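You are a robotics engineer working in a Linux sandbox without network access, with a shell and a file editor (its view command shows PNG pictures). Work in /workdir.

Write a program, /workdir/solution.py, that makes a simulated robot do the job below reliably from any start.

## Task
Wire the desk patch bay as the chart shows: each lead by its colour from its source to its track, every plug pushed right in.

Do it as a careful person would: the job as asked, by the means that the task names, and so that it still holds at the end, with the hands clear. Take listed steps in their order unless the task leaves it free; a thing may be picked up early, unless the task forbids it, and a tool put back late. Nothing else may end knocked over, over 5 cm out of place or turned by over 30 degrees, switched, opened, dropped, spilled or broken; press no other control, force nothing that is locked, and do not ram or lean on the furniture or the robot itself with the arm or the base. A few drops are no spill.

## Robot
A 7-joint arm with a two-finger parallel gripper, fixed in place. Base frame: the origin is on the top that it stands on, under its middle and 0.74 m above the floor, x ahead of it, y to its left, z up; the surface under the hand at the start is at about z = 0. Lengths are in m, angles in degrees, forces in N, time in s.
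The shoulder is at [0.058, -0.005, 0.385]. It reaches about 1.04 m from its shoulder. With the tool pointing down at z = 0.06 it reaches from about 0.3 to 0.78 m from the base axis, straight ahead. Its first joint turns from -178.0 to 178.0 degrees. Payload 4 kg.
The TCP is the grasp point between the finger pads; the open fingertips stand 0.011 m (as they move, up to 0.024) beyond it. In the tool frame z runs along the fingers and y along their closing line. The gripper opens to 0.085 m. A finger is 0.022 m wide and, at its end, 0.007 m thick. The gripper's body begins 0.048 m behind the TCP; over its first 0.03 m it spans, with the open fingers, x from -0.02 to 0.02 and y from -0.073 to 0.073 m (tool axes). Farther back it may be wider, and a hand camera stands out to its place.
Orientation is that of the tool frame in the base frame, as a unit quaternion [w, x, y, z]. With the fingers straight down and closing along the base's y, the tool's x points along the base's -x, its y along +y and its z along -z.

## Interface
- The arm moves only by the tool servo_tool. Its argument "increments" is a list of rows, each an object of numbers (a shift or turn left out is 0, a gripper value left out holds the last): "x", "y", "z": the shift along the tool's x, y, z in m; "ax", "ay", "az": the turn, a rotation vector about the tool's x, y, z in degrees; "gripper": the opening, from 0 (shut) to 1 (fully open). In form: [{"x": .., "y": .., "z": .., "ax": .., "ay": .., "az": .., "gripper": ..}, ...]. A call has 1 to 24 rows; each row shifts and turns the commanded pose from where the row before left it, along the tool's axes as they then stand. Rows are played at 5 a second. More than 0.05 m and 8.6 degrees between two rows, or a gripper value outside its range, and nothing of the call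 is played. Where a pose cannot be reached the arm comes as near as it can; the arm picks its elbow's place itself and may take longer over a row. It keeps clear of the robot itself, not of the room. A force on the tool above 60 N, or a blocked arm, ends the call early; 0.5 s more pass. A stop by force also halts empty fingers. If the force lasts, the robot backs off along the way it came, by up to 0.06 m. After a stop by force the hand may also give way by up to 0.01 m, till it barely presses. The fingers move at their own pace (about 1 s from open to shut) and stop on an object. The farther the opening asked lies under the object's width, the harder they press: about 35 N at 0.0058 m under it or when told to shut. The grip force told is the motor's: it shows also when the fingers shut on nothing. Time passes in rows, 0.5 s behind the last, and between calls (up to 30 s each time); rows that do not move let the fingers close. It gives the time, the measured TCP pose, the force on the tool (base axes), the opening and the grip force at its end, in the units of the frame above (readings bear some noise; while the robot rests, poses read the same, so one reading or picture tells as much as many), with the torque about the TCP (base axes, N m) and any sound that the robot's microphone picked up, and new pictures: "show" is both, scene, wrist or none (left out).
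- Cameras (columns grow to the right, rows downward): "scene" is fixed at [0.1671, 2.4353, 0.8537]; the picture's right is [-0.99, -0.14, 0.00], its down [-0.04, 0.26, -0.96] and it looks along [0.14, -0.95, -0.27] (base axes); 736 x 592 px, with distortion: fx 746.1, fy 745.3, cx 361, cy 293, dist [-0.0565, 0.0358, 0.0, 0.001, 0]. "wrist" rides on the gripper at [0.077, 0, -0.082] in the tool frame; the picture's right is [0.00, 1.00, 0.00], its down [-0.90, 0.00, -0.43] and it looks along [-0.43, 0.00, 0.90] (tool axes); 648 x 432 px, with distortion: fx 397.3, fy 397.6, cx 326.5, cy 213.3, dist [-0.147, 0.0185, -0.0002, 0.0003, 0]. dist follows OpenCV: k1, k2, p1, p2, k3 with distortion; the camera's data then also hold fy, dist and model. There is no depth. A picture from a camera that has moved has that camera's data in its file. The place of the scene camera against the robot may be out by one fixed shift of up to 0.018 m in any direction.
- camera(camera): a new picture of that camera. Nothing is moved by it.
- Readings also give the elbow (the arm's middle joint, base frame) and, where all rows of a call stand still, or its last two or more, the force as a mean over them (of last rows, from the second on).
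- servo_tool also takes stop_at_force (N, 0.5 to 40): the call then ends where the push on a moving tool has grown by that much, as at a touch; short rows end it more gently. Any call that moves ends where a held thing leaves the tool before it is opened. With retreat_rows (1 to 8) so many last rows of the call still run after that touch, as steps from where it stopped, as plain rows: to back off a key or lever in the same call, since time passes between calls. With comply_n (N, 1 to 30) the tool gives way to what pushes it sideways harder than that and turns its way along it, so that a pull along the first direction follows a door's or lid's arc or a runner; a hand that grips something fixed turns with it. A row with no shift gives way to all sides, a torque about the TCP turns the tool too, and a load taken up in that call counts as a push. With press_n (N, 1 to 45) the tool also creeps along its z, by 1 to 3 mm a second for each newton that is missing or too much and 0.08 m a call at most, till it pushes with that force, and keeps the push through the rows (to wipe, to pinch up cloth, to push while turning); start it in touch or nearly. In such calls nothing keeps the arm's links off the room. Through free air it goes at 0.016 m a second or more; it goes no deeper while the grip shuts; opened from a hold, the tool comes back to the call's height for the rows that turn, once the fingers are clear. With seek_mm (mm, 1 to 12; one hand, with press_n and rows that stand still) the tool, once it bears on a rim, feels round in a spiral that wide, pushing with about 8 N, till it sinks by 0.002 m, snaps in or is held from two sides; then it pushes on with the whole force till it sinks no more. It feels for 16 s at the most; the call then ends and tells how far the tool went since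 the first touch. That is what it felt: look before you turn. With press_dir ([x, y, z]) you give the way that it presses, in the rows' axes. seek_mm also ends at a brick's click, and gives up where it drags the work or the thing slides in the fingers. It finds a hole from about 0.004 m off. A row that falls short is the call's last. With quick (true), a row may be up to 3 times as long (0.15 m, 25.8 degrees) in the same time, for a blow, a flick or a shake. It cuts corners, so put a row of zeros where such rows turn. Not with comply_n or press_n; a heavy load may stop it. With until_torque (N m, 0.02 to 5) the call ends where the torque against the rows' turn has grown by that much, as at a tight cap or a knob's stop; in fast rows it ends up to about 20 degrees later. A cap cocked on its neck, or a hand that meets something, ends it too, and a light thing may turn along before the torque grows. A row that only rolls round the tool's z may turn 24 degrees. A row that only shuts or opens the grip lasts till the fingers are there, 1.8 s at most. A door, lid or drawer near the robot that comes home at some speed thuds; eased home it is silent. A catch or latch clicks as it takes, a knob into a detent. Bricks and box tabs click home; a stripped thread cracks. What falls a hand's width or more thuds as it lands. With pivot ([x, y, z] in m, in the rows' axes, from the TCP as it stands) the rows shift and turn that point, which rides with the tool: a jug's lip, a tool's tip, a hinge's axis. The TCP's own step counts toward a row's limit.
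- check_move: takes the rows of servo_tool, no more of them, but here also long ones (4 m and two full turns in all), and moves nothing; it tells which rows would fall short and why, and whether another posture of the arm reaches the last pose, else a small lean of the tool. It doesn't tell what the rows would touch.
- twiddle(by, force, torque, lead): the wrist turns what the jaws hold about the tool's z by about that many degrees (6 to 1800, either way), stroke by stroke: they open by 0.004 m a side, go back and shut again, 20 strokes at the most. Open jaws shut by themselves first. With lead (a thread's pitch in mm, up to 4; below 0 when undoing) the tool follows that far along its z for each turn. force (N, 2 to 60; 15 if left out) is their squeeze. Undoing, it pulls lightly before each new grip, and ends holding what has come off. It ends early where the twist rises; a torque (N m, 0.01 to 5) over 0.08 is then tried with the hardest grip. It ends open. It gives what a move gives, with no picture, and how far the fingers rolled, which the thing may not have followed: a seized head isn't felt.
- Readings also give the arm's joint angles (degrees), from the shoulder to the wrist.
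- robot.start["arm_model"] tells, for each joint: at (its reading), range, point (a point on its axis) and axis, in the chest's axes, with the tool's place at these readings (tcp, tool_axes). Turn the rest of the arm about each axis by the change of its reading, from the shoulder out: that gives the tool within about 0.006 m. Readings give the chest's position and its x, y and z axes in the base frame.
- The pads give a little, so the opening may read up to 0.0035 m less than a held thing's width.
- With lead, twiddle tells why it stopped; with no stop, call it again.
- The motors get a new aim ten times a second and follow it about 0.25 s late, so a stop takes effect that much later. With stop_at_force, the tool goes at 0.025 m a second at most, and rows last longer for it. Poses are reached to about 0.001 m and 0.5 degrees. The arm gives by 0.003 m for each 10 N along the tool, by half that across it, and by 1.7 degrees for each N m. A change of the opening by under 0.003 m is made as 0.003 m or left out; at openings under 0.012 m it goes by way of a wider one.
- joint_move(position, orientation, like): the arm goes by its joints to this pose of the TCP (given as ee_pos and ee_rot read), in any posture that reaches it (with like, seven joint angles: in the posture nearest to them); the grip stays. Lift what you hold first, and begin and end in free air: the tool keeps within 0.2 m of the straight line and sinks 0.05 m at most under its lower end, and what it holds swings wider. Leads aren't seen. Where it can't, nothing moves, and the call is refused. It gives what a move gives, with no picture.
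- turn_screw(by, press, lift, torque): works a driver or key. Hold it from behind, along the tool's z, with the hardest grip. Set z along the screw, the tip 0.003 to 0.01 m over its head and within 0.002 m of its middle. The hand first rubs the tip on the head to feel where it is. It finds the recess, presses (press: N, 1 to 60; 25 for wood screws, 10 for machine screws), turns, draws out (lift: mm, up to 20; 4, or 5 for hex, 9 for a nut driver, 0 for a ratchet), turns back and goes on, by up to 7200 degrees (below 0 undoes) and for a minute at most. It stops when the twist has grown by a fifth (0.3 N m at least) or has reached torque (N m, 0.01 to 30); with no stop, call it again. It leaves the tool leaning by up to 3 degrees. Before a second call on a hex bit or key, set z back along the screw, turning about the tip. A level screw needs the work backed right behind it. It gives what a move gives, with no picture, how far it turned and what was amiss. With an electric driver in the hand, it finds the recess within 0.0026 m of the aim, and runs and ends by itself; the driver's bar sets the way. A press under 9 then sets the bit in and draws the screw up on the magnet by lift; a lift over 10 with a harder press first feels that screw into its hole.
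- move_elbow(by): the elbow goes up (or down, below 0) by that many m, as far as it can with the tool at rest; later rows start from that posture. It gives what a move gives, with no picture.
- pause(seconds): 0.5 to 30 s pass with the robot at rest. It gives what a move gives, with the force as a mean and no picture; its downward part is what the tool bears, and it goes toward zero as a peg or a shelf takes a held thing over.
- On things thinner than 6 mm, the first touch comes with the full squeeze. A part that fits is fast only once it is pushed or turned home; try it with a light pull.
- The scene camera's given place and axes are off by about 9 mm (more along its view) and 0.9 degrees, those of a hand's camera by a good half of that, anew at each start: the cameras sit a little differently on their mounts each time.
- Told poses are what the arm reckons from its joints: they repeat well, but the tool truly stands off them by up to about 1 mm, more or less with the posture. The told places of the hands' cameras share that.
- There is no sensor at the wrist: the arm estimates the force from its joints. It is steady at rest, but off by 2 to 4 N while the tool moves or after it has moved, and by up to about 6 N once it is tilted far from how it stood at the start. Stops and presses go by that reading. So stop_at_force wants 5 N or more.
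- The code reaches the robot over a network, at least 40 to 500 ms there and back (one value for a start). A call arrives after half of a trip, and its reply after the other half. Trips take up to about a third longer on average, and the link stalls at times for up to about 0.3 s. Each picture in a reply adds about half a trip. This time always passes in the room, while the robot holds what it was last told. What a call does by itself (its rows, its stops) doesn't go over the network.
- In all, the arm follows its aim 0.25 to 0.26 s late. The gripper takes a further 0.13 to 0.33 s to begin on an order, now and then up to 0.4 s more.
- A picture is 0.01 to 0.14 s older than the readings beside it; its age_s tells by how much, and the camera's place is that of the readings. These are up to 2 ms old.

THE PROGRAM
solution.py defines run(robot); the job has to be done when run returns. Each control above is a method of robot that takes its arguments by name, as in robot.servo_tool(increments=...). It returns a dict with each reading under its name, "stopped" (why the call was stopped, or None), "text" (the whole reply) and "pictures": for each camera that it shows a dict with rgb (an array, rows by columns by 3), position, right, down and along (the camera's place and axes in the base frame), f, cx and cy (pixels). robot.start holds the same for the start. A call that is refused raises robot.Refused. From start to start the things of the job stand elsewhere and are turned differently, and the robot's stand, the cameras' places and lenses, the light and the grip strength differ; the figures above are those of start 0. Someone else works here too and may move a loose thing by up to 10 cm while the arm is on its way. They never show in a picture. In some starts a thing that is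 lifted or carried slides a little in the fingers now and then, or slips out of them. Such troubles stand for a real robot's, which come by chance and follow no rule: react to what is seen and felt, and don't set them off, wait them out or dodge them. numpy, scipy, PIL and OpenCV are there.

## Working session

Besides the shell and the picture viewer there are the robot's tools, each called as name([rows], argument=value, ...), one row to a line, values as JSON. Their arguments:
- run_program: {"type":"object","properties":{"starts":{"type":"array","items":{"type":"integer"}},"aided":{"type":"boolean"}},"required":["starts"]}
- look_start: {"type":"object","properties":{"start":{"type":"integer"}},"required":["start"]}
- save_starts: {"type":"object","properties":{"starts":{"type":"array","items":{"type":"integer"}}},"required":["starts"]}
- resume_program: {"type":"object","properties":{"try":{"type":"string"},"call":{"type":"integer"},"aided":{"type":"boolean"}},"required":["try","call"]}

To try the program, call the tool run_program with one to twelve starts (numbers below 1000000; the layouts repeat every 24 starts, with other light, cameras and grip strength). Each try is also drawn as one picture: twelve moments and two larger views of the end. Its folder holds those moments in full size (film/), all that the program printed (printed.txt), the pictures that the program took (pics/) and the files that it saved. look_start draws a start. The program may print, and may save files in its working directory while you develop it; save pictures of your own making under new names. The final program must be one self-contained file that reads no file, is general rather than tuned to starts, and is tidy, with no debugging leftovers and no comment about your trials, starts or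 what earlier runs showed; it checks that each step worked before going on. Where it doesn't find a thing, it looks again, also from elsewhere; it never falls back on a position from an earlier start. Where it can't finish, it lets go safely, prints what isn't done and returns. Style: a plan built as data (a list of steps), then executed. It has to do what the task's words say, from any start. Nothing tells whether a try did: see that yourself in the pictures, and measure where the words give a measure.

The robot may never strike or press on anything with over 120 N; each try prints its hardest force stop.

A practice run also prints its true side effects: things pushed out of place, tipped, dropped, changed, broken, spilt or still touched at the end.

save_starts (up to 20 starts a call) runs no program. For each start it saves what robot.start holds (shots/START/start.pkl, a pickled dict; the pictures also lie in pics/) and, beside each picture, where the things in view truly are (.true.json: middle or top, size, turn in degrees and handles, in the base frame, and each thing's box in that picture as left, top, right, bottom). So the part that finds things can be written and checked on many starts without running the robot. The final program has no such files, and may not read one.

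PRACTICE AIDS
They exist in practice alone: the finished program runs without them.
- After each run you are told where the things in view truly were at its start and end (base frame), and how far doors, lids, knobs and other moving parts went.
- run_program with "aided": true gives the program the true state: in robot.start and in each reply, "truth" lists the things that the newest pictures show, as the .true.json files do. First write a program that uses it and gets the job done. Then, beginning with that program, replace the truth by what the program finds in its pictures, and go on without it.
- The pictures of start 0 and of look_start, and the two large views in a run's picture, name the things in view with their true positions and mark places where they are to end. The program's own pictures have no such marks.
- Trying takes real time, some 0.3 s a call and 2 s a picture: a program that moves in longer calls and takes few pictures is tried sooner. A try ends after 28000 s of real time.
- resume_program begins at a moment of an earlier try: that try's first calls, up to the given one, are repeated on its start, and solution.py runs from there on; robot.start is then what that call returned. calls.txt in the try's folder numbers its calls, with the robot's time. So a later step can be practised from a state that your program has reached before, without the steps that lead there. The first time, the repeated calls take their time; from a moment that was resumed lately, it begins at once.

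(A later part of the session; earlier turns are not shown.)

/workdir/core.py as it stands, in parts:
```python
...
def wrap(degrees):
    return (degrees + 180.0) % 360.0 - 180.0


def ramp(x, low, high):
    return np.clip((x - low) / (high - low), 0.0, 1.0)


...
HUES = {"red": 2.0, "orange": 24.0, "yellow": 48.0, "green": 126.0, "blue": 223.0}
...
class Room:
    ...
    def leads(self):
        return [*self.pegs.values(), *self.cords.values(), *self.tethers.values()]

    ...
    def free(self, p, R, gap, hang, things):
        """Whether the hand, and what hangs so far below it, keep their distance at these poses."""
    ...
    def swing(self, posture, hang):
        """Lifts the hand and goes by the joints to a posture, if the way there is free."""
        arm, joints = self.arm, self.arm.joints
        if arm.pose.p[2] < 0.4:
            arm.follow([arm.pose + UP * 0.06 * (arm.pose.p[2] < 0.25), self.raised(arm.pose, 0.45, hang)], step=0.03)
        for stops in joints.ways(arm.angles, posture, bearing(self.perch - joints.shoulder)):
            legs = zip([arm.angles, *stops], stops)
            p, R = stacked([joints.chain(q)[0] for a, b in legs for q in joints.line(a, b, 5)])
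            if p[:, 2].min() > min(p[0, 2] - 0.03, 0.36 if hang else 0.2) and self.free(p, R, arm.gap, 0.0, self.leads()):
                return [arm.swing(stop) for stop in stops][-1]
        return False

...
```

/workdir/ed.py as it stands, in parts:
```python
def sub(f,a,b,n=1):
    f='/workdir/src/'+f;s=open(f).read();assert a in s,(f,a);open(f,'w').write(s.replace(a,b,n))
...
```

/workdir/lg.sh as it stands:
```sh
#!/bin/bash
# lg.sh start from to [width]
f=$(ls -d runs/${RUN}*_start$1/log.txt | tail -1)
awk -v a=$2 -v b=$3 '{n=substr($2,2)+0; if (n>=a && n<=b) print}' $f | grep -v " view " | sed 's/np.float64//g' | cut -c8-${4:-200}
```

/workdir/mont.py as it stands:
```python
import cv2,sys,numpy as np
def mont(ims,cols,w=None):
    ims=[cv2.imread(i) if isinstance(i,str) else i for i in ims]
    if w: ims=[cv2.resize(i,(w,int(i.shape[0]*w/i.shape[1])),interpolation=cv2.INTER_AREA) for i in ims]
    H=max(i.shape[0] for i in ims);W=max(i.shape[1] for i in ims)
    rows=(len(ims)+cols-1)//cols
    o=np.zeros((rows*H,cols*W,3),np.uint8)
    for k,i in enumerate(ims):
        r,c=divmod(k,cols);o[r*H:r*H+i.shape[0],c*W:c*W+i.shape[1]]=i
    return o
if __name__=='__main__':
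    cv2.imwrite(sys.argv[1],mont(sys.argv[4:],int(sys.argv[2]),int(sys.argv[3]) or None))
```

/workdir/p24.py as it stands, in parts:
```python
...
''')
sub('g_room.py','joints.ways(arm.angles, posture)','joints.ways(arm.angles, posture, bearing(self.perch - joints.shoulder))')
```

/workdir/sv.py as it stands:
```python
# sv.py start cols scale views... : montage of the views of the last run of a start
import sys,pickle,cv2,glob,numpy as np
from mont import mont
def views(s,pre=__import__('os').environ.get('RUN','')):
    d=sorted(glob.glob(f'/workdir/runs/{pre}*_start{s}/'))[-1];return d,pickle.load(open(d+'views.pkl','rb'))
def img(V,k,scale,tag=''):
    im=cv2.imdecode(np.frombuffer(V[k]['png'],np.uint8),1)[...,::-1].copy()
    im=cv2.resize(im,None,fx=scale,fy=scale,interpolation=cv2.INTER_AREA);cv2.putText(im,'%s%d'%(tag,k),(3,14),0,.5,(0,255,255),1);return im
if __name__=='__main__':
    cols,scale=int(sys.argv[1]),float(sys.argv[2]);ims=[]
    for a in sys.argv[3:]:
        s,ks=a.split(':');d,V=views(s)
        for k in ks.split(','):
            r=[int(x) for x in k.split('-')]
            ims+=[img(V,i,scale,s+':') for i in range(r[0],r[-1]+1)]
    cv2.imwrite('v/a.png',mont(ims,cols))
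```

```bash
cd /workdir && cat src/e_sight.py
```

```text
# ---------------------------------------------------------------- plugs and cables in pictures

# Distances along a plug, from the middle of its barrel toward its tip.
TIP, BARREL, BOOT = 0.0485, 0.0145, -0.0245
PLUG_RADIUS, SHAFT_RADIUS, CABLE_RADIUS = 0.0065, 0.0032, 0.0025
SHAFT = 0.03
# How far from a plug's middle the pieces of its cable are.
ALONG_CABLE = np.arange(1, 24) * 0.01 - BOOT
# Points round the barrel of a plug that is home, from its socket's mouth.
STANDING = np.array([heading(degrees) * PLUG_RADIUS + UP * z
                     for degrees in range(0, 360, 45) for z in (0.0, TIP + BARREL - SHAFT)])


class Plug:
    """The middle of a plug's barrel, and the way that its tip points."""

    def __init__(self, middle, way, score=1.0):
        self.middle, self.way, self.score = np.asarray(middle, float), unit(way), score

    def at(self, along):
        return self.middle + np.multiply.outer(along, self.way)

    def moved(self, pose):
        return Plug(pose.out(self.middle), pose.R @ self.way, self.score)

    def skewed(self, degrees):
        """The plug as fingers that shut on it askew will turn it."""
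        way = turn(UP, degrees) @ self.way
        return Plug(self.at(-0.004) + 0.004 * way, way, self.score)


def table_grey(views, bay):
    """The table's colour round the bay: the measure for white and for brightness."""
    grid = level_grid(bay, np.arange(-0.4, 0.4, 0.01), np.arange(-0.2, 0.15, 0.01), -BAY_HEIGHT)
    rgb = np.concatenate([sample(view.rgb, view.pixels(grid))[view.lens.holds(view.pixels(grid))]
                          for view in views])
    value = rgb.max(1)
    return np.median(rgb[value > 0.6 * np.percentile(value, 75)], 0).astype(np.float32)


class Sight:
    """Finds plugs and cables by their colour in any number of views."""

    # Spots of a plug's outline, as (along, across).
    INSIDE = list(itertools.product((-0.012, -0.006, 0.0, 0.006, 0.0125), (-0.005, 0.0, 0.005)))
    BESIDE = list(itertools.product((-0.01, 0.0, 0.01), (-0.0083, 0.0083)))
    AHEAD = [(0.0175, -0.003), (0.0175, 0.003), (0.027, -0.005), (0.027, 0.005)]
    ON_BOOT = [(-0.018, -0.0015), (-0.018, 0.0015), (-0.021, 0.0)]
    ON_CABLE = list(itertools.product((-0.029, -0.036), (-0.0025, 0.0, 0.0025)))
    SPOTS = np.array(INSIDE + BESIDE + AHEAD + ON_BOOT + ON_CABLE)
    PARTS = np.cumsum([len(INSIDE), len(BESIDE), len(AHEAD), len(ON_BOOT)])

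    def __init__(self, bay, room, grey):
        self.bay, self.solids, self.pegs, self.grey = bay, room.solids, room.pegs, grey
        self.random = np.random.default_rng(0)
        rise = np.linspace(-1, 1, 160)
        self.ways = heading(np.arange(160) * 137.5) * np.sqrt(1 - rise ** 2)[:, None] + np.outer(rise, UP)

    def shadow(self, view, things):
        """A mask of the pixels that these convex sets of points cover."""
        mask = np.zeros(view.grey.shape, np.uint8)
        for points in things:
            pixels = view.pixels(points)
            pixels = pixels[pixels[:, 0] > -1e3]
            if len(pixels) > 2:
                cv2.fillConvexPoly(mask, cv2.convexHull(np.int32(pixels)), 1)
        return cv2.dilate(mask, np.ones((5, 5), np.uint8))

    def layers(self, view, colour):
        """By pixel, as bytes: how well it has the colour, how dark it is, whether it tells anything."""
        if colour not in view.layers:
            rgb = cv2.GaussianBlur(view.rgb, (0, 0), 0.6) / self.grey
            hue, strength, value = cv2.split(cv2.cvtColor(rgb, cv2.COLOR_RGB2HSV))
            plain = np.float32((strength < 0.2) & (value > 0.5) & (value < 1.45))
            lighter = (value * (cv2.blur(plain, (71, 71)) + 0.02)
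                       / (cv2.blur(plain * value, (71, 71)) + 0.02))
            hidden = [self.solids["chart"].edges(0.03)]
            if colour in HUES:
                tint = (ramp(np.abs(wrap(hue - HUES[colour])), *((14, 8) if HUES[colour] < 90 else (40, 25)))
                        * ramp(strength, *((0.25, 0.65) if HUES[colour] < 90 else (0.18, 0.5))) * ramp(value, 0.04, 0.1))
            elif colour == "white":
                tint = ramp(lighter, 1.1, 1.45) * ramp(strength, 0.35, 0.25)
                hidden += [Box((-0.15, y, 0), (0.15, y + 0.016, 0), self.bay).edges(0.03)
                           for y in (-0.062, 0.046)]
                hidden += list(self.bay.out(SOCKETS.reshape(-1, 1, 3) + RING * heading(np.arange(0.0, 360.0, 45.0))))
            else:
                tint = (ramp(lighter, 1.35, 1.25) * ramp(strength, 0.25, 0.18)
                        * ramp(value, 0.25, 0.4))
            hidden += [view.tool.out(box.edges(0.012)) for box in hand_boxes(view.gap)[:8]]
            hidden += [peg[0] + STANDING for peg in self.pegs.values()]
            valid = 255 - 255 * self.shadow(view, hidden)
            layers = np.dstack([tint, ramp(lighter, 0.75, 0.45), np.ones_like(tint)])
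            view.layers[colour] = np.uint8(layers * valid[..., None])
        return view.layers[colour]

    def read(self, view, colour, points):
        """The layers at points; what the bay hides tells nothing."""
        values = sample(self.layers(view, colour), view.pixels(points)) / np.float32(255)
        return values * ~self.solids["bay"].hides(view.camera.p, points)[..., None]

    def scores(self, views, colour, middles, ways):
        """How well plugs at these places and ways match the views, from 0 to about 1."""
        total, weight = 0.0, 0.15
        for view in views:
            across = np.cross(ways, unit(middles - view.camera.p))
            side_on = ramp(np.linalg.norm(across, axis=1), 0.3, 0.75)
            points = (middles[:, None] + self.SPOTS[:, :1] * ways[:, None]
                      + self.SPOTS[:, 1:] * unit(across)[:, None])
            values = sample(self.layers(view, colour), view.pixels(points)) / np.float32(255)
            inside, beside, ahead, boot, cable = np.split(values, self.PARTS, 1)
            seen = inside[..., 2].mean(1) * ~self.solids["bay"].hides(view.camera.p, middles)
            barrel = inside[..., 0].sum(1) / np.maximum(inside[..., 2].sum(1), 1.0)
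            ends = (boot[..., 1].mean(1) + cable[..., 0].reshape(-1, 2, 3).max(2).mean(1)
                    + 1 - ahead[..., 0].mean(1) - boot[..., 0].mean(1)) / 3
            sides = np.sort(beside[..., 0].reshape(-1, 3, 2).mean(1), 1)
            match = (barrel * (1 - sides @ (0.55, 0.25))
                     * (side_on * (0.2 + 0.8 * ends) + (1 - side_on) * 0.6))
            total, weight = total + seen * match, weight + seen
        return total / weight

    def ground(self, points):
        return BAY_HEIGHT * (self.solids["bay"].distance(flat(points) + UP * 0.01) < 0)

    def refine(self, views, colour, plug, lying=False):
        """The best match near a plug, free in space or touching the table."""
        middle, way = plug.middle, plug.way
        for spread in 0.003 * 0.7 ** np.arange(7):
            middles = middle + self.random.normal(0, spread, (250, 3))
            ways = unit(way + self.random.normal(0, spread * 60, (250, 3)))
            if lying:
                slope = np.maximum(-ways[:, 2], 0.0)
                ways[:, 2] = -slope
                middles[:, 2] = np.maximum(PLUG_RADIUS + slope * (TIP - SHAFT), SHAFT_RADIUS + slope * (TIP - 0.003))
            scores = self.scores(views, colour, middles, unit(ways)) + 0.08 * lying * ways[:, 2]
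            best = np.argsort(-scores)[:20]
            middle, way = middles[best].mean(0), unit(ways[best].mean(0))
        return Plug(middle, way, scores[best].mean())

    def settle(self, views, colour, plug):
        """A refined plug, taken to touch the table unless the views say otherwise."""
        free = self.refine(views, colour, plug)
        if free.at(TIP)[2] > 0.03:
            return free
        lying = self.refine(views, colour, free, lying=True)
        level = self.refine(views, colour, Plug(plug.middle, flat(plug.way) + 1e-3), lying=True)
        lying = max(lying, level, key=lambda plug: plug.score)
        return lying if lying.score > 0.8 * free.score + 0.14 * (free.score > 0.7) else free

    def shows(self, view, colour, plug):
        return self.scores([view], colour, plug.middle[None], plug.way[None])[0] > 0.33

    def seeds(self, views, colour):
        """Places in space where the colour is as thick as a barrel, or as two that touch."""
        heights = np.arange(PLUG_RADIUS, 0.2, 0.004)
        ball = np.concatenate([np.eye(3), -np.eye(3)]) * 0.004
        seeds = []
        for view in views:
            depth = cv2.distanceTransform(np.uint8(self.layers(view, colour)[..., 0] > 127), cv2.DIST_L2, 5)
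            depth = cv2.GaussianBlur(depth, (0, 0), 1.5)
            peaks = np.argwhere((depth > 1.2) & (depth == ndimage.maximum_filter(depth, 9)))
            for row, column in peaks:
                places = view.on_level([column, row], heights[:, None])
                radius = depth[row, column] * view.camera.into(places)[:, 2] / view.lens.focal[0]
                singles = [places[(radius > 0.0033) & (radius < 0.009)]]
                pairs = places[(radius > 0.009) & (radius < 0.015) & (heights < 0.012)]
                for places in singles + [pairs + way * PLUG_RADIUS for way in heading(np.arange(0.0, 360.0, 60.0))]:
                    if len(places):
                        values = sum(self.read(other, colour, places[:, None] + ball).mean(1) for other in views)
                        fill = values[:, 0] / (values[:, 2] + 0.15) - places[:, 2] / 2
                        seeds.append((fill.max(), places[fill.argmax()]))
        kept = []
        for fill, place in sorted(seeds, key=lambda seed: -seed[0]):
            if fill > 0.35 and all(np.linalg.norm(place - other) > 0.007 for other in kept):
                kept.append(place)
        return kept[:40]

    def plugs(self, views, colour, wanted=lambda place: True):
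        """The plugs of a colour, the best match first."""
        guesses = []
        for seed in filter(wanted, self.seeds(views, colour)):
            ways = np.repeat(self.ways, 5, 0)
            middles = seed + ways * np.tile(np.linspace(-0.008, 0.008, 5), len(self.ways))[:, None]
            scores = self.scores(views, colour, middles, ways)
            for along in (TIP, BOOT):
                ends = middles + ways * along
                scores -= 20 * np.maximum(self.ground(ends) - 0.004 - ends[:, 2], 0)
            guesses.append(Plug(middles[scores.argmax()], ways[scores.argmax()], scores.max()))
        found = []
        for guess in sorted(guesses, key=lambda plug: -plug.score)[:8]:
            if all(np.linalg.norm(guess.middle - plug.middle) > 0.012 for plug in found):
                found.append(self.settle(views, colour, guess))
        found = sorted((plug for plug in found if wanted(plug.middle)), key=lambda plug: -plug.score)
        return [plug for plug in found[:3] if plug.score > max(0.42, 0.66 * found[0].score)]

    def bare(self, views, points, but=()):
        """Whether the bare table, or one of the leads `but`, shows at points in the latest view."""
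        bare = np.zeros(points.shape[:-1], bool)
        for view in views:
            values = self.read(view, "table", points)
            free = values[..., 0] > 0.5
            for colour in but:
                free |= ndimage.maximum_filter(self.read(view, colour, points)[..., 0], 5) > 0.4
            bare = np.where(values[..., 2] > 0.99, free, bare)
        return bare

    def cable(self, views, colour):
        """Points of a lead above and round the bay, where most of the views agree."""
        found = [np.zeros((0, 3))]
        for view in views:
            rows, columns = np.nonzero(self.layers(view, colour)[::2, ::2, 0] > 180)
            if len(rows):
                rays = unit(view.rays(2.0 * np.column_stack([columns, rows])))
                points = (view.camera.p + rays * np.arange(0.1, 0.6, 0.003)[:, None, None]).reshape(-1, 3)
                inside = Box((-0.33, -0.25, -BAY_HEIGHT), (0.33, 0.22, 0.22), self.bay).distance(points) < 0
                found.append(points[inside & (self.solids["bay"].distance(points) > 0)])
        points = np.concatenate(found)
        if len(points):
            values = np.array([self.read(view, colour, points) for view in views])
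            agree = np.sum(values[..., 0] > 0.4, 0)
            points = points[(agree >= 3) & (agree >= np.sum(values[..., 2] > 0.5, 0) - 1)]
        _, first, counts = np.unique(np.floor(points / 0.008), axis=0, return_index=True, return_counts=True)
        return points[first[counts > 2]]

    def strand(self, views, colour, plug):
        """Pieces of the cable that leaves a plug, as plugs that point toward it; see ALONG_CABLE.

        The score is the number of views that show the piece, less those that speak against it.
        """
        def agreement(points):
            return sum(self.read(view, colour, points) @ (2.0, 0.0, -1.0) for view in views)

        paths, totals = plug.at(BOOT + np.array([[0.01, 0.0]])), np.zeros(1)
        for _ in ALONG_CABLE:
            parents = np.arange(4000) % len(paths)
            ends, ways = paths[parents, -1], unit(paths[parents, -1] - paths[parents, -2])
            bends = self.random.normal(0, 0.28, ends.shape) * self.random.random((len(ends), 1)) ** 0.5
            points = ends + unit(ways + bends) * 0.01
            points[:, 2] = np.maximum(points[:, 2], self.ground(points) + CABLE_RADIUS)
            totals = (totals[parents] + (agreement(points) + agreement((points + ends) / 2)) / (2 * len(views))
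                      - 0.5 * np.sum((unit(points - ends) - ways) ** 2, 1) - points[:, 2])
            best = np.argsort(-totals)[:150]
            paths, totals = np.concatenate([paths[parents[best]], points[best, None]], 1), totals[best]
        points = ndimage.gaussian_filter1d(paths[0], 0.7, axis=0, mode="nearest")
        return [Plug(*piece) for piece in zip(points[2:], -np.gradient(points, axis=0)[2:], agreement(points[2:]))]

    def littered(self, view, colours, mouth):
        """Whether a cable of one of these colours shows where a plug's collar will come to stand."""
        disc = mouth + UP * CABLE_RADIUS + np.multiply.outer((0.004, 0.008), heading(np.arange(0.0, 360.0, 20.0)))
        return any(self.read(view, colour, disc)[..., 0].max() > 0.5 for colour in colours)

    def tinted(self, view, colour, plug):
        """The share of a barrel between the fingers that has the colour, if only dimly."""
        across = unit(np.cross(plug.way, plug.middle - view.camera.p))
        points = plug.at(np.linspace(-0.0105, 0.0105, 8))[:, None] + np.outer((-0.004, 0.0, 0.004), across)
        rgb = sample(cv2.GaussianBlur(view.rgb, (0, 0), 1), view.pixels(points)) / self.grey
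        hue, strength, value = cv2.split(cv2.cvtColor(rgb, cv2.COLOR_RGB2HSV))
        if colour in HUES:
            return np.mean((np.abs(wrap(hue - HUES[colour])) < 25) & (strength > 0.3))
        return np.mean((strength < 0.3) & (value > 0.15))

    def stands_proud(self, view, colour, mouth):
        """How far the plug between the fingers stands out of its socket; None if the view leaves a doubt."""
        middles = level_grid(Pose(mouth + UP * (TIP - SHAFT), axes(np.cross(UP, view.tool.R[:, 1]), UP)),
                             np.arange(-0.003, SHAFT, 0.0002), np.arange(-0.002, 0.0021, 0.0005)).reshape(-1, 3)
        match = edge_match(view, middles, np.tile(-UP, (len(middles), 1)))[0]
        plug = Plug(middles[match.argmax()], -UP, match.max())
        if plug.score > 2.0 and plug.score + self.tinted(view, colour, plug) > 2.75:
            return plug.at(TIP - SHAFT)[2] - mouth[2]
        return None


def edge_match(view, middles, ways):
    """By plug: how sharply the picture changes at the edges of its barrel, and of its shaft.

    The plugs stand upright in the picture. An edge that runs on beside the tip is not the tip's.
    """
    if "slopes" not in view.layers:
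        image = cv2.GaussianBlur(np.log(view.rgb + 12), (0, 0), 0.8)
        slopes = [np.linalg.norm(np.gradient(image, axis=k), axis=2) for k in (0, 1)]
        view.layers["slopes"] = [np.float32(slope / (slope + 0.14)) for slope in slopes]
    level, steep = view.layers["slopes"]
    across = unit(np.cross(ways, middles - view.camera.p))
    frames = np.stack([ways, across, np.cross(ways, across)], 1)

    def sharp(slope, along, radius, degrees=(-90.0, 90.0)):
        spots = [(a, radius * np.sin(d), radius * np.cos(d))
                 for a, d in itertools.product(np.atleast_1d(along), np.radians(degrees))]
        return sample(slope, view.pixels(middles[:, None] + np.array(spots) @ frames)).mean(1)

    arc = np.linspace(-1, 1, 7)
    barrel = (sharp(level, BOOT, 0.0028, 35 * arc)
              + 3 * sharp(level, (-BARREL, BARREL, TIP - SHAFT), PLUG_RADIUS, 60 * arc)
              + sharp(steep, np.linspace(0.009, 0.018, 7), PLUG_RADIUS))
    tip = (sharp(level, TIP - 0.001, 0.0027, 35 * arc) - 0.7 * sharp(level, TIP - 0.0005, 0.0048)
           + (sharp(steep, TIP - 0.0012, 0.0027) + sharp(steep, TIP - 0.0025, 0.0031)) / 2)
    return barrel, sharp(steep, np.linspace(0.022, 0.044, 7), SHAFT_RADIUS) + tip / 2


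def in_hand(view, held, doubt):
    """The plug between the pads, in the tool's frame; doubt tells how far it may be from held."""
    frame = np.array([held.way, np.cross(held.way, [0.0, 1.0, 0.0]), [0.0, 1.0, 0.0]])
    usual = np.array([0.003, 0.002, 0.001, 0.07, 0.03]) * doubt

    def plugs(v):
        return held.middle + v[:, :3] @ frame, unit(held.way + v[:, 3:] @ frame[1:])

    def scores(v):
        middles, ways = plugs(v)
        match = sum(edge_match(view, view.tool.out(middles), ways @ view.tool.R.T))
        return match - np.log1p((v / usual) ** 2).sum(1) / 20

    best = np.array(list(itertools.product(np.arange(-0.02, 0.02, 0.0004), np.arange(-0.008, 0.0081, 0.002),
                                           [0.0], np.arange(-0.4, 0.41, 0.04), [0.0])))
    random = np.random.default_rng(0)
    for spread in 0.75 ** np.arange(10):
        best = best[np.argsort(-scores(best))[:40]]
        steps = random.normal(0, spread, (600, 5)) * [0.0003, 0.001, 0.0003, 0.02, 0.01]
        best = np.concatenate([best, np.repeat(best, 15, 0) + steps])
    best = best[[scores(best).argmax()]]
    return Plug(*(part[0] for part in plugs(best)), scores(best)[0])
```

```bash
cd /workdir && cat > p29.py <<'EOF'
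from ed import *
sub('e_sight.py','''                tint = (ramp(np.abs(wrap(hue - HUES[colour])), *((14, 8) if HUES[colour] < 90 else (40, 25)))
                        * ramp(strength, *((0.25, 0.65) if HUES[colour] < 90 else (0.18, 0.5))) * ramp(value, 0.04, 0.1))
''','''                hues, strengths = ((14, 8), (0.25, 0.65)) if HUES[colour] < 90 else ((40, 25), (0.18, 0.5))
                tint = (ramp(np.abs(wrap(hue - HUES[colour])), *hues) * ramp(strength, *strengths)
                        * ramp(value, 0.04, 0.1))
''')
sub('g_room.py','''            if p[:, 2].min() > min(p[0, 2] - 0.03, 0.36 if hang else 0.2) and self.free(p, R, arm.gap, 0.0, self.leads()):
''','''            lowest = min(p[0, 2] - 0.03, 0.36 if hang else 0.2)
            if p[:, 2].min() > lowest and self.free(p, R, arm.gap, 0.0, self.leads()):
''')
EOF
python3 p29.py && ./build.sh trace.py && python3 -m pyflakes core.py 2>/dev/null | head; cp -r src src_v10
```

```text
(no output)
```

run_program(starts=[48,49,50,51,52,53])

```text
start 48: the program ran to its end; ended at 2712 s after 1544 calls; force stops 0; side effects: none; picture: runs/049_start48/film.png
truly, at the start (base frame, m): red patch lead middle [0.79, -0.105, 0.003]; red plug middle [0.743, 0.003, 0.006], turned -146.0 degrees; red plug middle [0.706, -0.022, 0.006], turned -146.0 degrees; yellow patch lead middle [0.29, -0.167, 0.003]; yellow plug middle [0.307, -0.051, 0.006], turned -154.0 degrees; yellow plug middle [0.266, -0.07, 0.006], turned -154.0 degrees; green patch lead middle [0.95, -0.222, 0.003]; green plug middle [0.931, -0.106, 0.006], turned -160.0 degrees; green plug middle [0.889, -0.121, 0.006], turned -160.0 degrees; blue patch lead middle [0.184, -0.148, 0.003]; blue plug middle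 [0.136, -0.041, 0.006], turned -167.0 degrees; white patch lead middle [0.134, -0.256, 0.004]; orange patch lead middle [0.654, -0.148, 0.003]; orange plug middle [0.65, -0.048, 0.006], turned 171.0 degrees; orange plug middle [0.605, -0.041, 0.006], turned 171.0 degrees
truly, at the end (base frame, m): red patch lead middle [0.57, -0.178, 0.154]; red plug middle [0.504, -0.178, 0.052], turned -36.0 degrees; red plug middle [0.6, -0.242, 0.052], turned 29.0 degrees; yellow patch lead middle [0.609, -0.202, 0.076]; yellow plug middle [0.6, -0.178, 0.052], turned -87.0 degrees; yellow plug middle [0.552, -0.242, 0.052], turned -29.0 degrees; green patch lead middle [0.48, -0.169, 0.139]; green plug middle [0.408, -0.178, 0.052], turned -60.0 degrees; green plug middle [0.504, -0.242, 0.052], turned 45.0 degrees; blue patch lead middle [0.503, -0.181, 0.082]; blue plug middle [0.552, -0.178, 0.052], turned 105.0 degrees; blue plug middle [0.456, -0.242, 0.052], turned -5.0 degrees; white patch lead middle [0.424, -0.195, 0.1]; white plug middle [0.408, -0.242, 0.052], turned -51.0 degrees; white plug middle [0.36, -0.178, 0.052], turned -65.0 degrees; orange patch lead middle [0.432, -0.191, 0.096]
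Setback: put in the second yellow plug: the fingers shut to 0.0 mm
Setback: put in the second yellow plug: the plug can't be made out between the fingers
Setback: put in the second yellow plug: the yellow lead is not where it was
Setback: put in the second yellow plug: the yellow lead is not where it was
Setback: put in the second red plug: the arm fell short of its way
Setback: put in the second red plug: there is no way to the red lead's second socket

start 49: the program ran to its end; ended at 2784 s after 1520 calls; force stops 0; side effects: none; picture: runs/049_start49/film.png
truly, at the start (base frame, m): red patch lead middle [0.409, 0.105, 0.003]; red plug middle [0.307, 0.046, 0.006], turned -49.0 degrees; red plug middle [0.336, 0.012, 0.006], turned -49.0 degrees; yellow patch lead middle [0.679, -0.316, 0.003]; yellow plug middle [0.565, -0.319, 0.006], turned -44.0 degrees; yellow plug middle [0.598, -0.35, 0.006], turned -44.0 degrees; green patch lead middle [0.368, 0.213, 0.003]; green plug middle [0.252, 0.19, 0.006], turned -67.0 degrees; green plug middle [0.269, 0.148, 0.006], turned -68.0 degrees; blue patch lead middle [0.818, -0.509, 0.003]; blue plug middle [0.701, -0.523, 0.006], turned -73.0 degrees; blue plug middle [0.714, -0.565, 0.006], turned -73.0 degrees; white patch lead middle [0.932, -0.267, 0.003]; white plug middle [0.824, -0.314, 0.006], turned -55.0 degrees; white plug middle [0.849, -0.351, 0.006], turned -55.0 degrees; orange patch lead middle [0.384, -0.049, 0.003]
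truly, at the end (base frame, m): red patch lead middle [0.527, -0.134, 0.091]; red plug middle [0.525, -0.041, 0.052], turned 149.0 degrees; red plug middle [0.547, -0.154, 0.052], turned -51.0 degrees; yellow patch lead middle [0.49, -0.12, 0.127]; yellow plug middle [0.559, -0.075, 0.052], turned 94.0 degrees; yellow plug middle [0.48, -0.086, 0.052], turned -151.0 degrees; green patch lead middle [0.592, -0.189, 0.083]; green plug middle [0.593, -0.109, 0.052], turned 145.0 degrees; green plug middle [0.615, -0.222, 0.052], turned -2.0 degrees; blue patch lead middle [0.567, -0.17, 0.089]; blue plug middle [0.627, -0.143, 0.052], turned 101.0 degrees; blue plug middle [0.513, -0.12, 0.052], turned 171.0 degrees; white patch lead middle [0.669, -0.206, 0.115]; white plug middle [0.66, -0.177, 0.052], turned 163.0 degrees; white plug middle [0.649, -0.256, 0.052], turned 44.0 degrees; orange patch lead middle [0.619, -0.243, 0.092]
Setback: put in the first white plug: the fingers shut to 0.0 mm
Setback: put in the second white plug: the white lead is not where it was
Setback: put in the second white plug: the fingers came down on something
Setback: put in the second orange plug: the socket is empty

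start 50: the program ran to its end; ended at 2791 s after 1198 calls; force stops 0; side effects: none; picture: runs/049_start50/film.png
truly, at the start (base frame, m): red patch lead middle [0.39, 0.154, 0.005]; red plug middle [0.272, 0.158, 0.006], turned -81.0 degrees; red plug middle [0.278, 0.119, 0.007], turned -81.0 degrees; yellow patch lead middle [0.688, -0.288, 0.003]; yellow plug middle [0.57, -0.287, 0.006], turned -80.0 degrees; yellow plug middle [0.578, -0.331, 0.006], turned -80.0 degrees; green patch lead middle [0.334, 0.239, 0.003]; green plug middle [0.216, 0.246, 0.006], turned -82.0 degrees; green plug middle [0.222, 0.202, 0.006], turned -82.0 degrees; blue patch lead middle [0.803, -0.395, 0.003]; blue plug middle [0.698, -0.45, 0.006], turned -52.0 degrees; blue plug middle [0.726, -0.485, 0.006], turned -52.0 degrees; white patch lead middle [0.802, -0.229, 0.004]; white plug middle [0.71, -0.301, 0.008], turned -39.0 degrees; white plug middle [0.74, -0.331, 0.006], turned -42.0 degrees; orange patch lead middle [0.384, 0.116, 0.003]
truly, at the end (base frame, m): red patch lead middle [0.472, -0.035, 0.162]; red plug middle [0.454, 0.03, 0.052], turned 152.0 degrees; red plug middle [0.476, -0.084, 0.052], turned -47.0 degrees; yellow patch lead middle [0.452, -0.057, 0.142]; yellow plug middle [0.488, -0.004, 0.052], turned 100.0 degrees; yellow plug middle [0.409, -0.016, 0.052], turned -151.0 degrees; green patch lead middle [0.521, -0.121, 0.081]; green plug middle [0.522, -0.039, 0.052], turned 144.0 degrees; green plug middle [0.544, -0.151, 0.052], turned -4.0 degrees; blue patch lead middle [0.498, -0.052, 0.122]; blue plug middle [0.556, -0.072, 0.052], turned 90.0 degrees; blue plug middle [0.443, -0.05, 0.052], turned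 -167.0 degrees; white patch lead middle [0.622, -0.117, 0.111]; white plug middle [0.59, -0.106, 0.052], turned 162.0 degrees; white plug middle [0.578, -0.185, 0.052], turned 0.0 degrees; orange patch lead middle [0.551, -0.168, 0.081]

start 51: the program ran to its end; ended at 2447 s after 1222 calls; force stops 0; side effects: none; picture: runs/049_start51/film.png
truly, at the start (base frame, m): red patch lead middle [0.29, 0.048, 0.003]; red plug middle [0.173, 0.03, 0.006], turned -70.0 degrees; red plug middle [0.188, -0.012, 0.006], turned -70.0 degrees; yellow patch lead middle [0.677, -0.236, 0.003]; yellow plug middle [0.565, -0.273, 0.006], turned -61.0 degrees; yellow plug middle [0.587, -0.312, 0.006], turned -61.0 degrees; green patch lead middle [0.347, 0.324, 0.003]; green plug middle [0.25, 0.257, 0.006], turned -44.0 degrees; green plug middle [0.282, 0.225, 0.006], turned -44.0 degrees; blue patch lead middle [0.873, -0.276, 0.003]; blue plug middle [0.819, -0.381, 0.006], turned -16.0 degrees; blue plug middle [0.862, -0.393, 0.006], turned -16.0 degrees; white patch lead middle [0.753, -0.288, 0.003]; white plug middle [0.646, -0.337, 0.006], turned -54.0 degrees; white plug middle [0.673, -0.374, 0.006], turned -54.0 degrees; orange patch lead middle [0.471, 0.158, 0.003]
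truly, at the end (base frame, m): red patch lead middle [0.449, -0.047, 0.086]; red plug middle [0.454, 0.03, 0.052], turned 142.0 degrees; red plug middle [0.476, -0.084, 0.052], turned 1.0 degrees; yellow patch lead middle [0.449, -0.066, 0.124]; yellow plug middle [0.488, -0.004, 0.052], turned 93.0 degrees; yellow plug middle [0.409, -0.016, 0.052], turned -156.0 degrees; green patch lead middle [0.521, -0.117, 0.082]; green plug middle [0.522, -0.038, 0.052], turned 159.0 degrees; green plug middle [0.544, -0.151, 0.052], turned 38.0 degrees; blue patch lead middle [0.502, -0.11, 0.089]; blue plug middle [0.556, -0.072, 0.052], turned 99.0 degrees; blue plug middle [0.443, -0.049, 0.052], turned 168.0 degrees; white patch lead middle [0.621, -0.121, 0.122]; white plug middle [0.589, -0.106, 0.052], turned 161.0 degrees; white plug middle [0.578, -0.185, 0.052], turned -1.0 degrees; orange patch lead middle [0.55, -0.168, 0.08]

start 52: the program ran to its end; ended at 2638 s after 1472 calls; force stops 0; side effects: none; picture: runs/049_start52/film.png
truly, at the start (base frame, m): red patch lead middle [0.755, 0.265, 0.003]; red plug middle [0.718, 0.378, 0.006], turned -150.0 degrees; red plug middle [0.679, 0.356, 0.006], turned -151.0 degrees; yellow patch lead middle [0.349, 0.032, 0.025]; yellow plug middle [0.27, 0.112, 0.006], turned -124.0 degrees; yellow plug middle [0.246, 0.074, 0.007], turned -124.0 degrees; green patch lead middle [0.902, 0.33, 0.003]; green plug middle [0.831, 0.424, 0.006], turned -131.0 degrees; green plug middle [0.801, 0.391, 0.006], turned -131.0 degrees; blue patch lead middle [0.345, -0.323, 0.003]; blue plug middle [0.255, -0.245, 0.006], turned -120.0 degrees; blue plug middle [0.233, -0.284, 0.006], turned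 -120.0 degrees; white patch lead middle [0.424, -0.178, 0.003]; white plug middle [0.317, -0.129, 0.006], turned -103.0 degrees; white plug middle [0.307, -0.173, 0.006], turned -103.0 degrees; orange patch lead middle [0.513, 0.189, 0.024]
truly, at the end (base frame, m): red patch lead middle [0.569, 0.175, 0.146]; red plug middle [0.518, 0.125, 0.052], turned -9.0 degrees; red plug middle [0.631, 0.147, 0.052], turned 86.0 degrees; yellow patch lead middle [0.626, 0.184, 0.139]; yellow plug middle [0.585, 0.193, 0.052], turned -176.0 degrees; yellow plug middle [0.597, 0.114, 0.052], turned 18.0 degrees; green patch lead middle [0.508, 0.111, 0.124]; green plug middle [0.45, 0.056, 0.052], turned 7.0 degrees; green plug middle [0.563, 0.079, 0.052], turned 88.0 degrees; blue patch lead middle [0.53, 0.132, 0.088]; blue plug middle [0.551, 0.159, 0.052], turned -170.0 degrees; blue plug middle [0.529, 0.046, 0.052], turned 46.0 degrees; white patch lead middle [0.462, 0.07, 0.131]; white plug middle [0.416, 0.023, 0.052], turned -24.0 degrees; white plug middle [0.495, 0.011, 0.052], turned 64.0 degrees; orange patch lead middle [0.519, 0.03, 0.085]
Setback: put in the first blue plug: there is no way to the blue lead's first socket
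Setback: put in the second green plug: there is no way to the green lead's second socket
Setback: put in the first orange plug: the fingers shut to 4.4 mm

start 53: the program ran to its end; ended at 3227 s after 1493 calls; force stops 1, the hardest at 60 N; side effects: none; picture: runs/049_start53/film.png
truly, at the start (base frame, m): red patch lead middle [0.822, 0.286, 0.005]; red plug middle [0.774, 0.398, 0.007], turned -147.0 degrees; red plug middle [0.726, 0.357, 0.006], turned -138.0 degrees; yellow patch lead middle [0.322, -0.033, 0.003]; yellow plug middle [0.314, 0.084, 0.006], turned -165.0 degrees; yellow plug middle [0.27, 0.072, 0.006], turned -165.0 degrees; green patch lead middle [0.787, 0.384, 0.003]; green plug middle [0.711, 0.474, 0.006], turned -128.0 degrees; green plug middle [0.683, 0.439, 0.006], turned -129.0 degrees; blue patch lead middle [0.325, -0.198, 0.003]; white patch lead middle [0.464, -0.182, 0.003]; orange patch lead middle [0.672, 0.268, 0.005]; orange plug middle [0.62, 0.318, 0.007], turned -170.0 degrees; orange plug middle [0.575, 0.317, 0.007], turned -167.0 degrees
truly, at the end (base frame, m): red patch lead middle [0.604, 0.208, 0.095]; red plug middle [0.553, 0.16, 0.052], turned -3.0 degrees; red plug middle [0.666, 0.183, 0.052], turned 72.0 degrees; yellow patch lead middle [0.651, 0.179, 0.112]; yellow plug middle [0.621, 0.228, 0.052], turned -167.0 degrees; yellow plug middle [0.632, 0.149, 0.052], turned 21.0 degrees; green patch lead middle [0.552, 0.063, 0.123]; green plug middle [0.485, 0.092, 0.052], turned -10.0 degrees; green plug middle [0.598, 0.115, 0.052], turned 80.0 degrees; blue patch lead middle [0.561, 0.166, 0.085]; blue plug middle [0.587, 0.194, 0.052], turned -165.0 degrees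; blue plug middle [0.564, 0.081, 0.052], turned 35.0 degrees; white patch lead middle [0.477, 0.108, 0.123]; white plug middle [0.451, 0.058, 0.052], turned 31.0 degrees; white plug middle [0.53, 0.047, 0.052], turned 91.0 degrees; orange patch lead middle [0.46, 0.104, 0.093]
Setback: put in the second blue plug: the blue plug did not go home
Setback: push the blue plugs home: the blue plug did not go home
```

```bash
cd /workdir && RUN=049 ./ev.sh 48 49 50 51 52 53; ls runs/049_start48 runs/049_start48/film; cat fin.py
```

```text
== runs/049_start48/log.txt
#49 fir yellow: J p10.2 p0.0
#149 sec yellow: r190D246h296 straighten c13 r166D264h225 straighten [#204 the fingers shut to 0.0 mm] J
#228 sec yellow: r161D264h234 L [#268 the plug can't be made out between the fingers] seek
#287 sec yellow: r81D233h355 [#298 the yellow lead is not where it was]
#320 sec yellow: r80D233h38 straighten r154D255h135 J [#377 the yellow lead is not where it was] J
#409 sec yellow: r163D258h145 L L seek p18.8 p0.2
#483 fir red: fetch p0.0 p-0.2
#603 sec red: r219D242h189 straighten [#623 the arm fell short of its way]
#640 sec red: r231D245h223 J [#664 there is no way to the red lead's second socket] J
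#695 sec red: r231D235h208 p18.4 p0.0
#766 fir blue: fetch p-0.2 p-0.4
#902 sec blue: r227D280h336 seek p0.4 p0.6
#976 fir green: fetch J p0.2 p-0.2
#1096 sec green: r230D228h206 J seek p-0.6 p0.0
#1171 fir orange: fetch J p0.2 p0.0
#1317 sec orange: r189D270h270 p0.0 p0.0
#1386 fir white: p0.0 p0.0
#1475 sec white: r164D273h311 p10.4 p0.0
== runs/049_start49/log.txt
#53 fir white: fetch [#88 the fingers shut to 0.0 mm]
#92 fir white: fetch c5 J p0.4 p0.2
#250 sec white: r175D315h348 straighten c15 r167D316h356 straighten c17 [#297 the white lead is not where it was] J
#322 sec white: J r165D316h356 straighten c15 r202D305h330 J [#413 the fingers came down on something]
#439 sec white: r181D303h339 J p-0.2 p-0.2 J
#535 fir orange: seek p0.4 p0.4
#611 sec orange: r58D190h304 seek p? [#670 the socket is empty]
#688 sec orange: r117D168h288 p0.4 p0.4
#767 fir green: J p-0.2 p0.2
#855 sec green: r216D280h303 L L p2.2 p0.0
#934 fir blue: fetch p0.0 p-0.4
#1060 sec blue: r207D221h191 p-0.4 p0.0
#1133 fir red: J p0.0 p0.0
#1233 sec red: r252D266h275 J seek p4.2 p0.4
#1326 fir yellow: fetch J p0.4 p0.0
#1450 sec yellow: r229D263h205 p-0.2 p0.0
== runs/049_start50/log.txt
#54 fir white: J seek p-0.2 p0.0 J
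#155 sec white: r218D253h279 p10.0 p9.8 p0.2
#233 fir orange: fetch J seek p10.4 p0.2
#356 sec orange: r206D222h172 J p0.2 p-0.2
#426 fir green: J STOP#493(the arm was blocked (forearm on somethi) p4.0 p0.2 J
#542 sec green: r236D278h303 L L seek p0.0 p0.2
#620 fir blue: fetch c17 p0.2 p0.2
#741 sec blue: r73D278h351 p10.4 p-0.2
#810 fir red: J p0.6 p0.2
#908 sec red: r215D275h301 p0.2 p0.6
#975 fir yellow: fetch p10.4 p0.0
#1095 sec yellow: r219D193h169 straighten c11 r246D208h200 p0.2 p0.2
== runs/049_start51/log.txt
#53 fir white: J p10.4 p0.2 J
#157 sec white: r208D263h294 p0.6 p0.0
#226 fir orange: fetch p0.2 p0.2
#347 sec orange: r208D216h182 p0.8 p0.6
#417 fir green: fetch J p-0.2 p0.0
#567 sec green: r193D292h350 J L L p-0.2 p-0.2 J
#671 fir blue: fetch c17 J p-0.6 p-0.2
#794 sec blue: r204D229h197 J p10.4 p0.2
#867 fir red: J p10.0 p-0.2
#970 sec red: r200D294h326 p0.0 p0.2
#1040 fir yellow: fetch p-0.2 p0.0
#1152 sec yellow: r231D231h212 J p10.4 p0.2
== runs/049_start52/log.txt
#52 fir yellow: J p0.2 p-0.2 J
#157 sec yellow: r215D234h254 seek p10.2 p10.0 p1.6 p0.2
#248 fir red: p-0.2 p0.2
#321 sec red: r235D233h213 J p18.0 p10.6 p0.4
#407 fir blue: [#439 there is no way to the blue lead's first socket] J
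#478 fir blue: fetch p10.0 p0.6
#595 sec blue: r216D288h320 L L p10.2 p0.0
#668 fir green: fetch c17 fetch p0.4 p0.2
#831 sec green: r212D228h199 J [#854 there is no way to the green lead's second socket] J
#891 sec green: r231D235h211 J p17.8 p0.2
#965 fir orange: fetch fetch [#1069 the fingers shut to 4.4 mm]
#1086 fir orange: J p0.2 p0.2
#1172 sec orange: r68D341h24 J p0.4 p0.4 J
#1285 fir white: p1.0 p-0.2
#1365 sec white: r239D190h177 straighten c15 r251D201h196 J p0.2 p0.0
== runs/049_start53/log.txt
#50 fir yellow: J p0.0 p-0.2
#149 sec yellow: r177D287h326 J p0.0 p0.2
#230 fir red: fetch p-0.4 p-0.2
#342 sec red: r212D209h179 p11.0 p0.2
#420 fir blue: J p0.0 p0.0
#507 sec blue: r197D289h322 seek p5.0 p5.0 comb seek seek p4.2 comb seek p4.4 comb seek p4.4 [#651 the blue plug did not go home]
#667 men blue: p4.6 p5.0 comb seek p4.8 comb seek p4.0 comb seek STOP#773(the force on the tool passed its limit ) p2.4 [#775 the blue plug did not go home]
#791 men blue: p2.0 p0.4
#829 fir green: fetch p-0.2 p0.0
#944 sec green: r238D235h214 p0.0 p0.0
#1019 fir orange: fetch p7.0 p8.0 p0.0
#1152 sec orange: r142D295h296 straighten c11 J r144D291h274 p-0.2 p0.4
#1264 fir white: J p4.8 p0.2
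#1349 sec white: r253D276h270 J straighten J r232D254h234 J seek p-0.2 p0.2
runs/049_start48:
calls.txt
cords.pkl
film
film.png
log.txt
pics
printed.txt
solution.py
state1096.pkl
state1168.pkl
state1317.pkl
state1383.pkl
state1475.pkl
state149.pkl
state1544.pkl
state204.pkl
state228.pkl
state268.pkl
state287.pkl
state298.pkl
state320.pkl
state377.pkl
state409.pkl
state480.pkl
state603.pkl
state623.pkl
state640.pkl
state664.pkl
state695.pkl
state763.pkl
state902.pkl
state973.pkl
tracks.pkl
views.pkl

runs/049_start48/film:
00_0s.png
01_73s.png
02_132s.png
03_256s.png
04_492s.png
05_675s.png
06_950s.png
07_1168s.png
08_1599s.png
09_2183s.png
10_2427s.png
11_2712s.png
# fin.py start... : the most top-down survey view after each step
from sv import *
import re
ims=[]
for s in sys.argv[2:]:
    d,V=views(s,sys.argv[1]);L=open(d+'log.txt').read().split('\n');grp=[];cur=None
    for l in L:
        if ' proud ' in l: cur=[]
        elif ' view ' in l and cur is not None:
            cur.append(int(l.split(' view ')[1].split()[0]))
            if len(cur)==4: grp.append(cur);cur=None
    for g in grp:
        k=min(g,key=lambda k:V[k]['told'][1][2,2]);ims.append(img(V,k,.6,s+':')[:200])
cv2.imwrite('v/a.png',mont(ims,4))
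```

View /workdir/runs/049_start49/film.png

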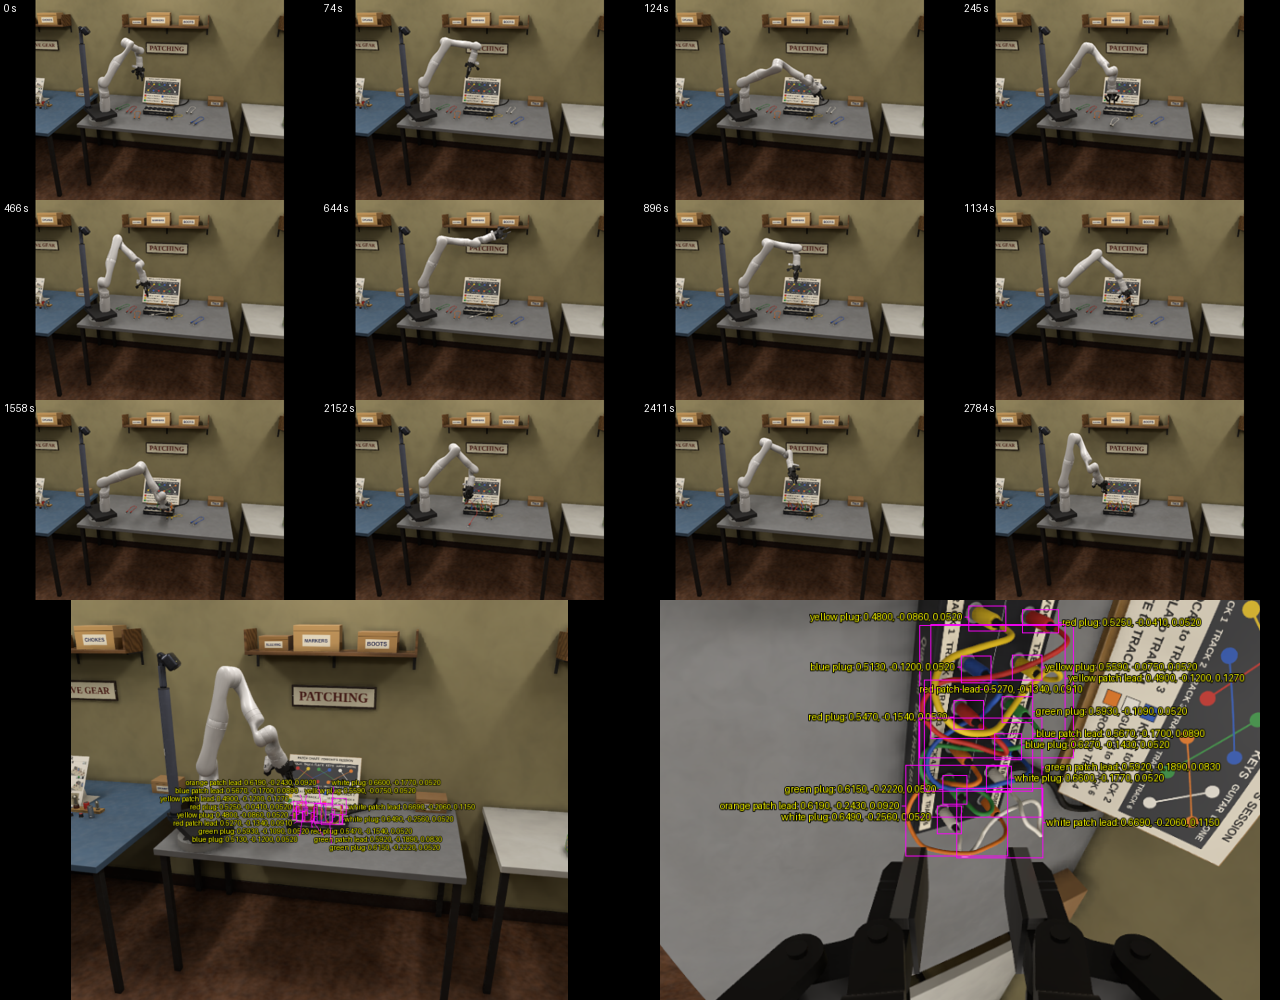

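```bash
cd /workdir && cat sv.py; for s in 48 49 50 51 52 53; do grep " view " runs/049_start$s/log.txt | tail -1; grep " bay " runs/049_start$s/log.txt | cut -c1-250; done; RUN=049 ./lg.sh 49 611 690 170
```

```text
# sv.py start cols scale views... : montage of the views of the last run of a start
import sys,pickle,cv2,glob,numpy as np
from mont import mont
def views(s,pre=__import__('os').environ.get('RUN','')):
    d=sorted(glob.glob(f'/workdir/runs/{pre}*_start{s}/'))[-1];return d,pickle.load(open(d+'views.pkl','rb'))
def img(V,k,scale,tag=''):
    im=cv2.imdecode(np.frombuffer(V[k]['png'],np.uint8),1)[...,::-1].copy()
    im=cv2.resize(im,None,fx=scale,fy=scale,interpolation=cv2.INTER_AREA);cv2.putText(im,'%s%d'%(tag,k),(3,14),0,.5,(0,255,255),1);return im
if __name__=='__main__':
    cols,scale=int(sys.argv[1]),float(sys.argv[2]);ims=[]
    for a in sys.argv[3:]:
        s,ks=a.split(':');d,V=views(s)
        for k in ks.split(','):
            r=[int(x) for x in k.split('-')]
            ims+=[img(V,i,scale,s+':') for i in range(r[0],r[-1]+1)]
    cv2.imwrite('v/a.png',mont(ims,cols))
2711.4 #1544 view 310 [ 0.58 -0.    0.4 ]
  59.5 #37 bay [ 0.4794 -0.2098  0.0453] 179.74520204296684 [ 0.0758  0.0009 -0.0876] {'red': [2, 0], 'orange': [3, 5], 'yellow': [0, 1], 'green': [4, 2], 'blue': [1, 3], 'white': [5, 4]}
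2783.5 #1520 view 271 [ 0.29 -0.18  0.34]
  62.2 #40 bay [ 0.5866 -0.1497  0.0452] -45.28534547102661 [ 0.0802 -0.0026 -0.0843] {'red': [2, 0], 'orange': [3, 5], 'yellow': [0, 1], 'green': [4, 2], 'blue': [1, 3], 'white': [5, 4]}
2790.2 #1198 view 226 [ 0.49 -0.3   0.4 ]
  74.5 #39 bay [ 0.5161 -0.0791  0.0453] -44.74589828675386 [ 0.0841 -0.0046 -0.0882] {'red': [2, 0], 'orange': [3, 5], 'yellow': [0, 1], 'green': [4, 2], 'blue': [1, 3], 'white': [5, 4]}
2446.3 #1222 view 233 [ 0.39 -0.27  0.4 ]
  71.0 #41 bay [ 0.5145 -0.0777  0.0458] -45.37766940505647 [ 0.0738  0.0017 -0.0767] {'red': [2, 0], 'orange': [3, 5], 'yellow': [0, 1], 'green': [4, 2], 'blue': [1, 3], 'white': [5, 4]}
2638.3 #1472 view 275 [0.4  0.28 0.4 ]
  61.1 #40 bay [0.5234 0.0858 0.0455] -134.99304537080897 [ 0.0746  0.0018 -0.0796] {'red': [2, 0], 'orange': [3, 5], 'yellow': [0, 1], 'green': [4, 2], 'blue': [1, 3], 'white': [5, 4]}
3226.7 #1493 view 246 [0.26 0.15 0.35]
  72.9 #38 bay [0.5585 0.1217 0.0452] -134.86412463188037 [ 0.0805  0.0037 -0.0895] {'red': [2, 0], 'orange': [3, 5], 'yellow': [0, 1], 'green': [4, 2], 'blue': [1, 3], 'white': [5, 4]}
#611 > second_end orange 
#623 plugs orange ['Plug([ 0.6232 -0.3051  0.0338] [ 0.83  0.26 -0.49] 0.52)', 'Plug([ 0.6283 -0.2467  0.0516] [-0.86 -0.31  0.4 ] 0.51)', 'Plug([ 0.6623 -0.2088  
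#627 plugs orange ['Plug([ 1.3045 -0.4594  0.0092] [-0.31  0.9   0.32] 0.54)', 'Plug([ 0.6642 -0.338   0.0194] [ 0.89 -0.3  -0.36] 0.49)', 'Plug([ 0.6135 -0.2379  
#627 found orange (-0.188 -0.077 0.019 h153) r170 D195 (-0.082 -0.043 0.070 h304) r58 D190
#627 to second [(8.1, 40, 245, 0.18), (8.6, 45, 245, 0.18), (9.0, 45, 245, 0.18), (9.0, 35, 250, 0.22), (9.4, 40, 245, 0.25)] 3.1s
#627 > take orange Grip( a40 c2.0 Plug([ 0.6642 -0.338   0.0194] [ 0.89 -0.3  -0.36] 0.49) s0) [V106, V107] [Pose([ 0.646 -0.335  0.077] z[ 0.64  0.22 -0.73]), Pos
#634 checked Plug([ 0.6594 -0.3359  0.0219] [ 0.86 -0.28 -0.42] 0.73) 
#636 checked Plug([ 0.6582 -0.335   0.0218] [ 0.84 -0.36 -0.41] 0.91) 
#641 in hand Plug([-0.0026  0.0006  0.0236] [0.63 0.01 0.78] 3.64) 0.0128 
#645 > insert [1, 5] [ 0.639 -0.769  0.   ] 
#646 in hand Plug([-0.0028 -0.0008  0.0239] [0.6  0.02 0.8 ] 2.99) 0.0128 
#649 in hand Plug([-0.0082 -0.0005  0.0259] [0.4  0.02 0.92] 3.38) 0.0128 
#651 in hand Plug([-0.0081 -0.001   0.0262] [0.39 0.03 0.92] 2.95) 0.0128 
#655 STOP stopped in row 4: the force on the tool changed by as much as was aske [0.6839, -0.1976, 0.1121] [-0.2, -1.7, 0.5]
#656 pressed (10,) [ 0.6878 -0.2017  0.1067] [3.  1.2 5.3] 0.0128
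#658 pressed ((13.9),) [ 0.6895 -0.2029  0.1056] [-0.3 -1.5 13.7] 0.0128
#660 pressed ((22.9),) [ 0.6943 -0.2095  0.0983] [ 5.5 -4.9 20.7] 0.0128
#666 proud ? []
#669 pinched 0.0
#670 ! feel the socket is empty
#670 > put_down 
#688 > second_end orange 
```

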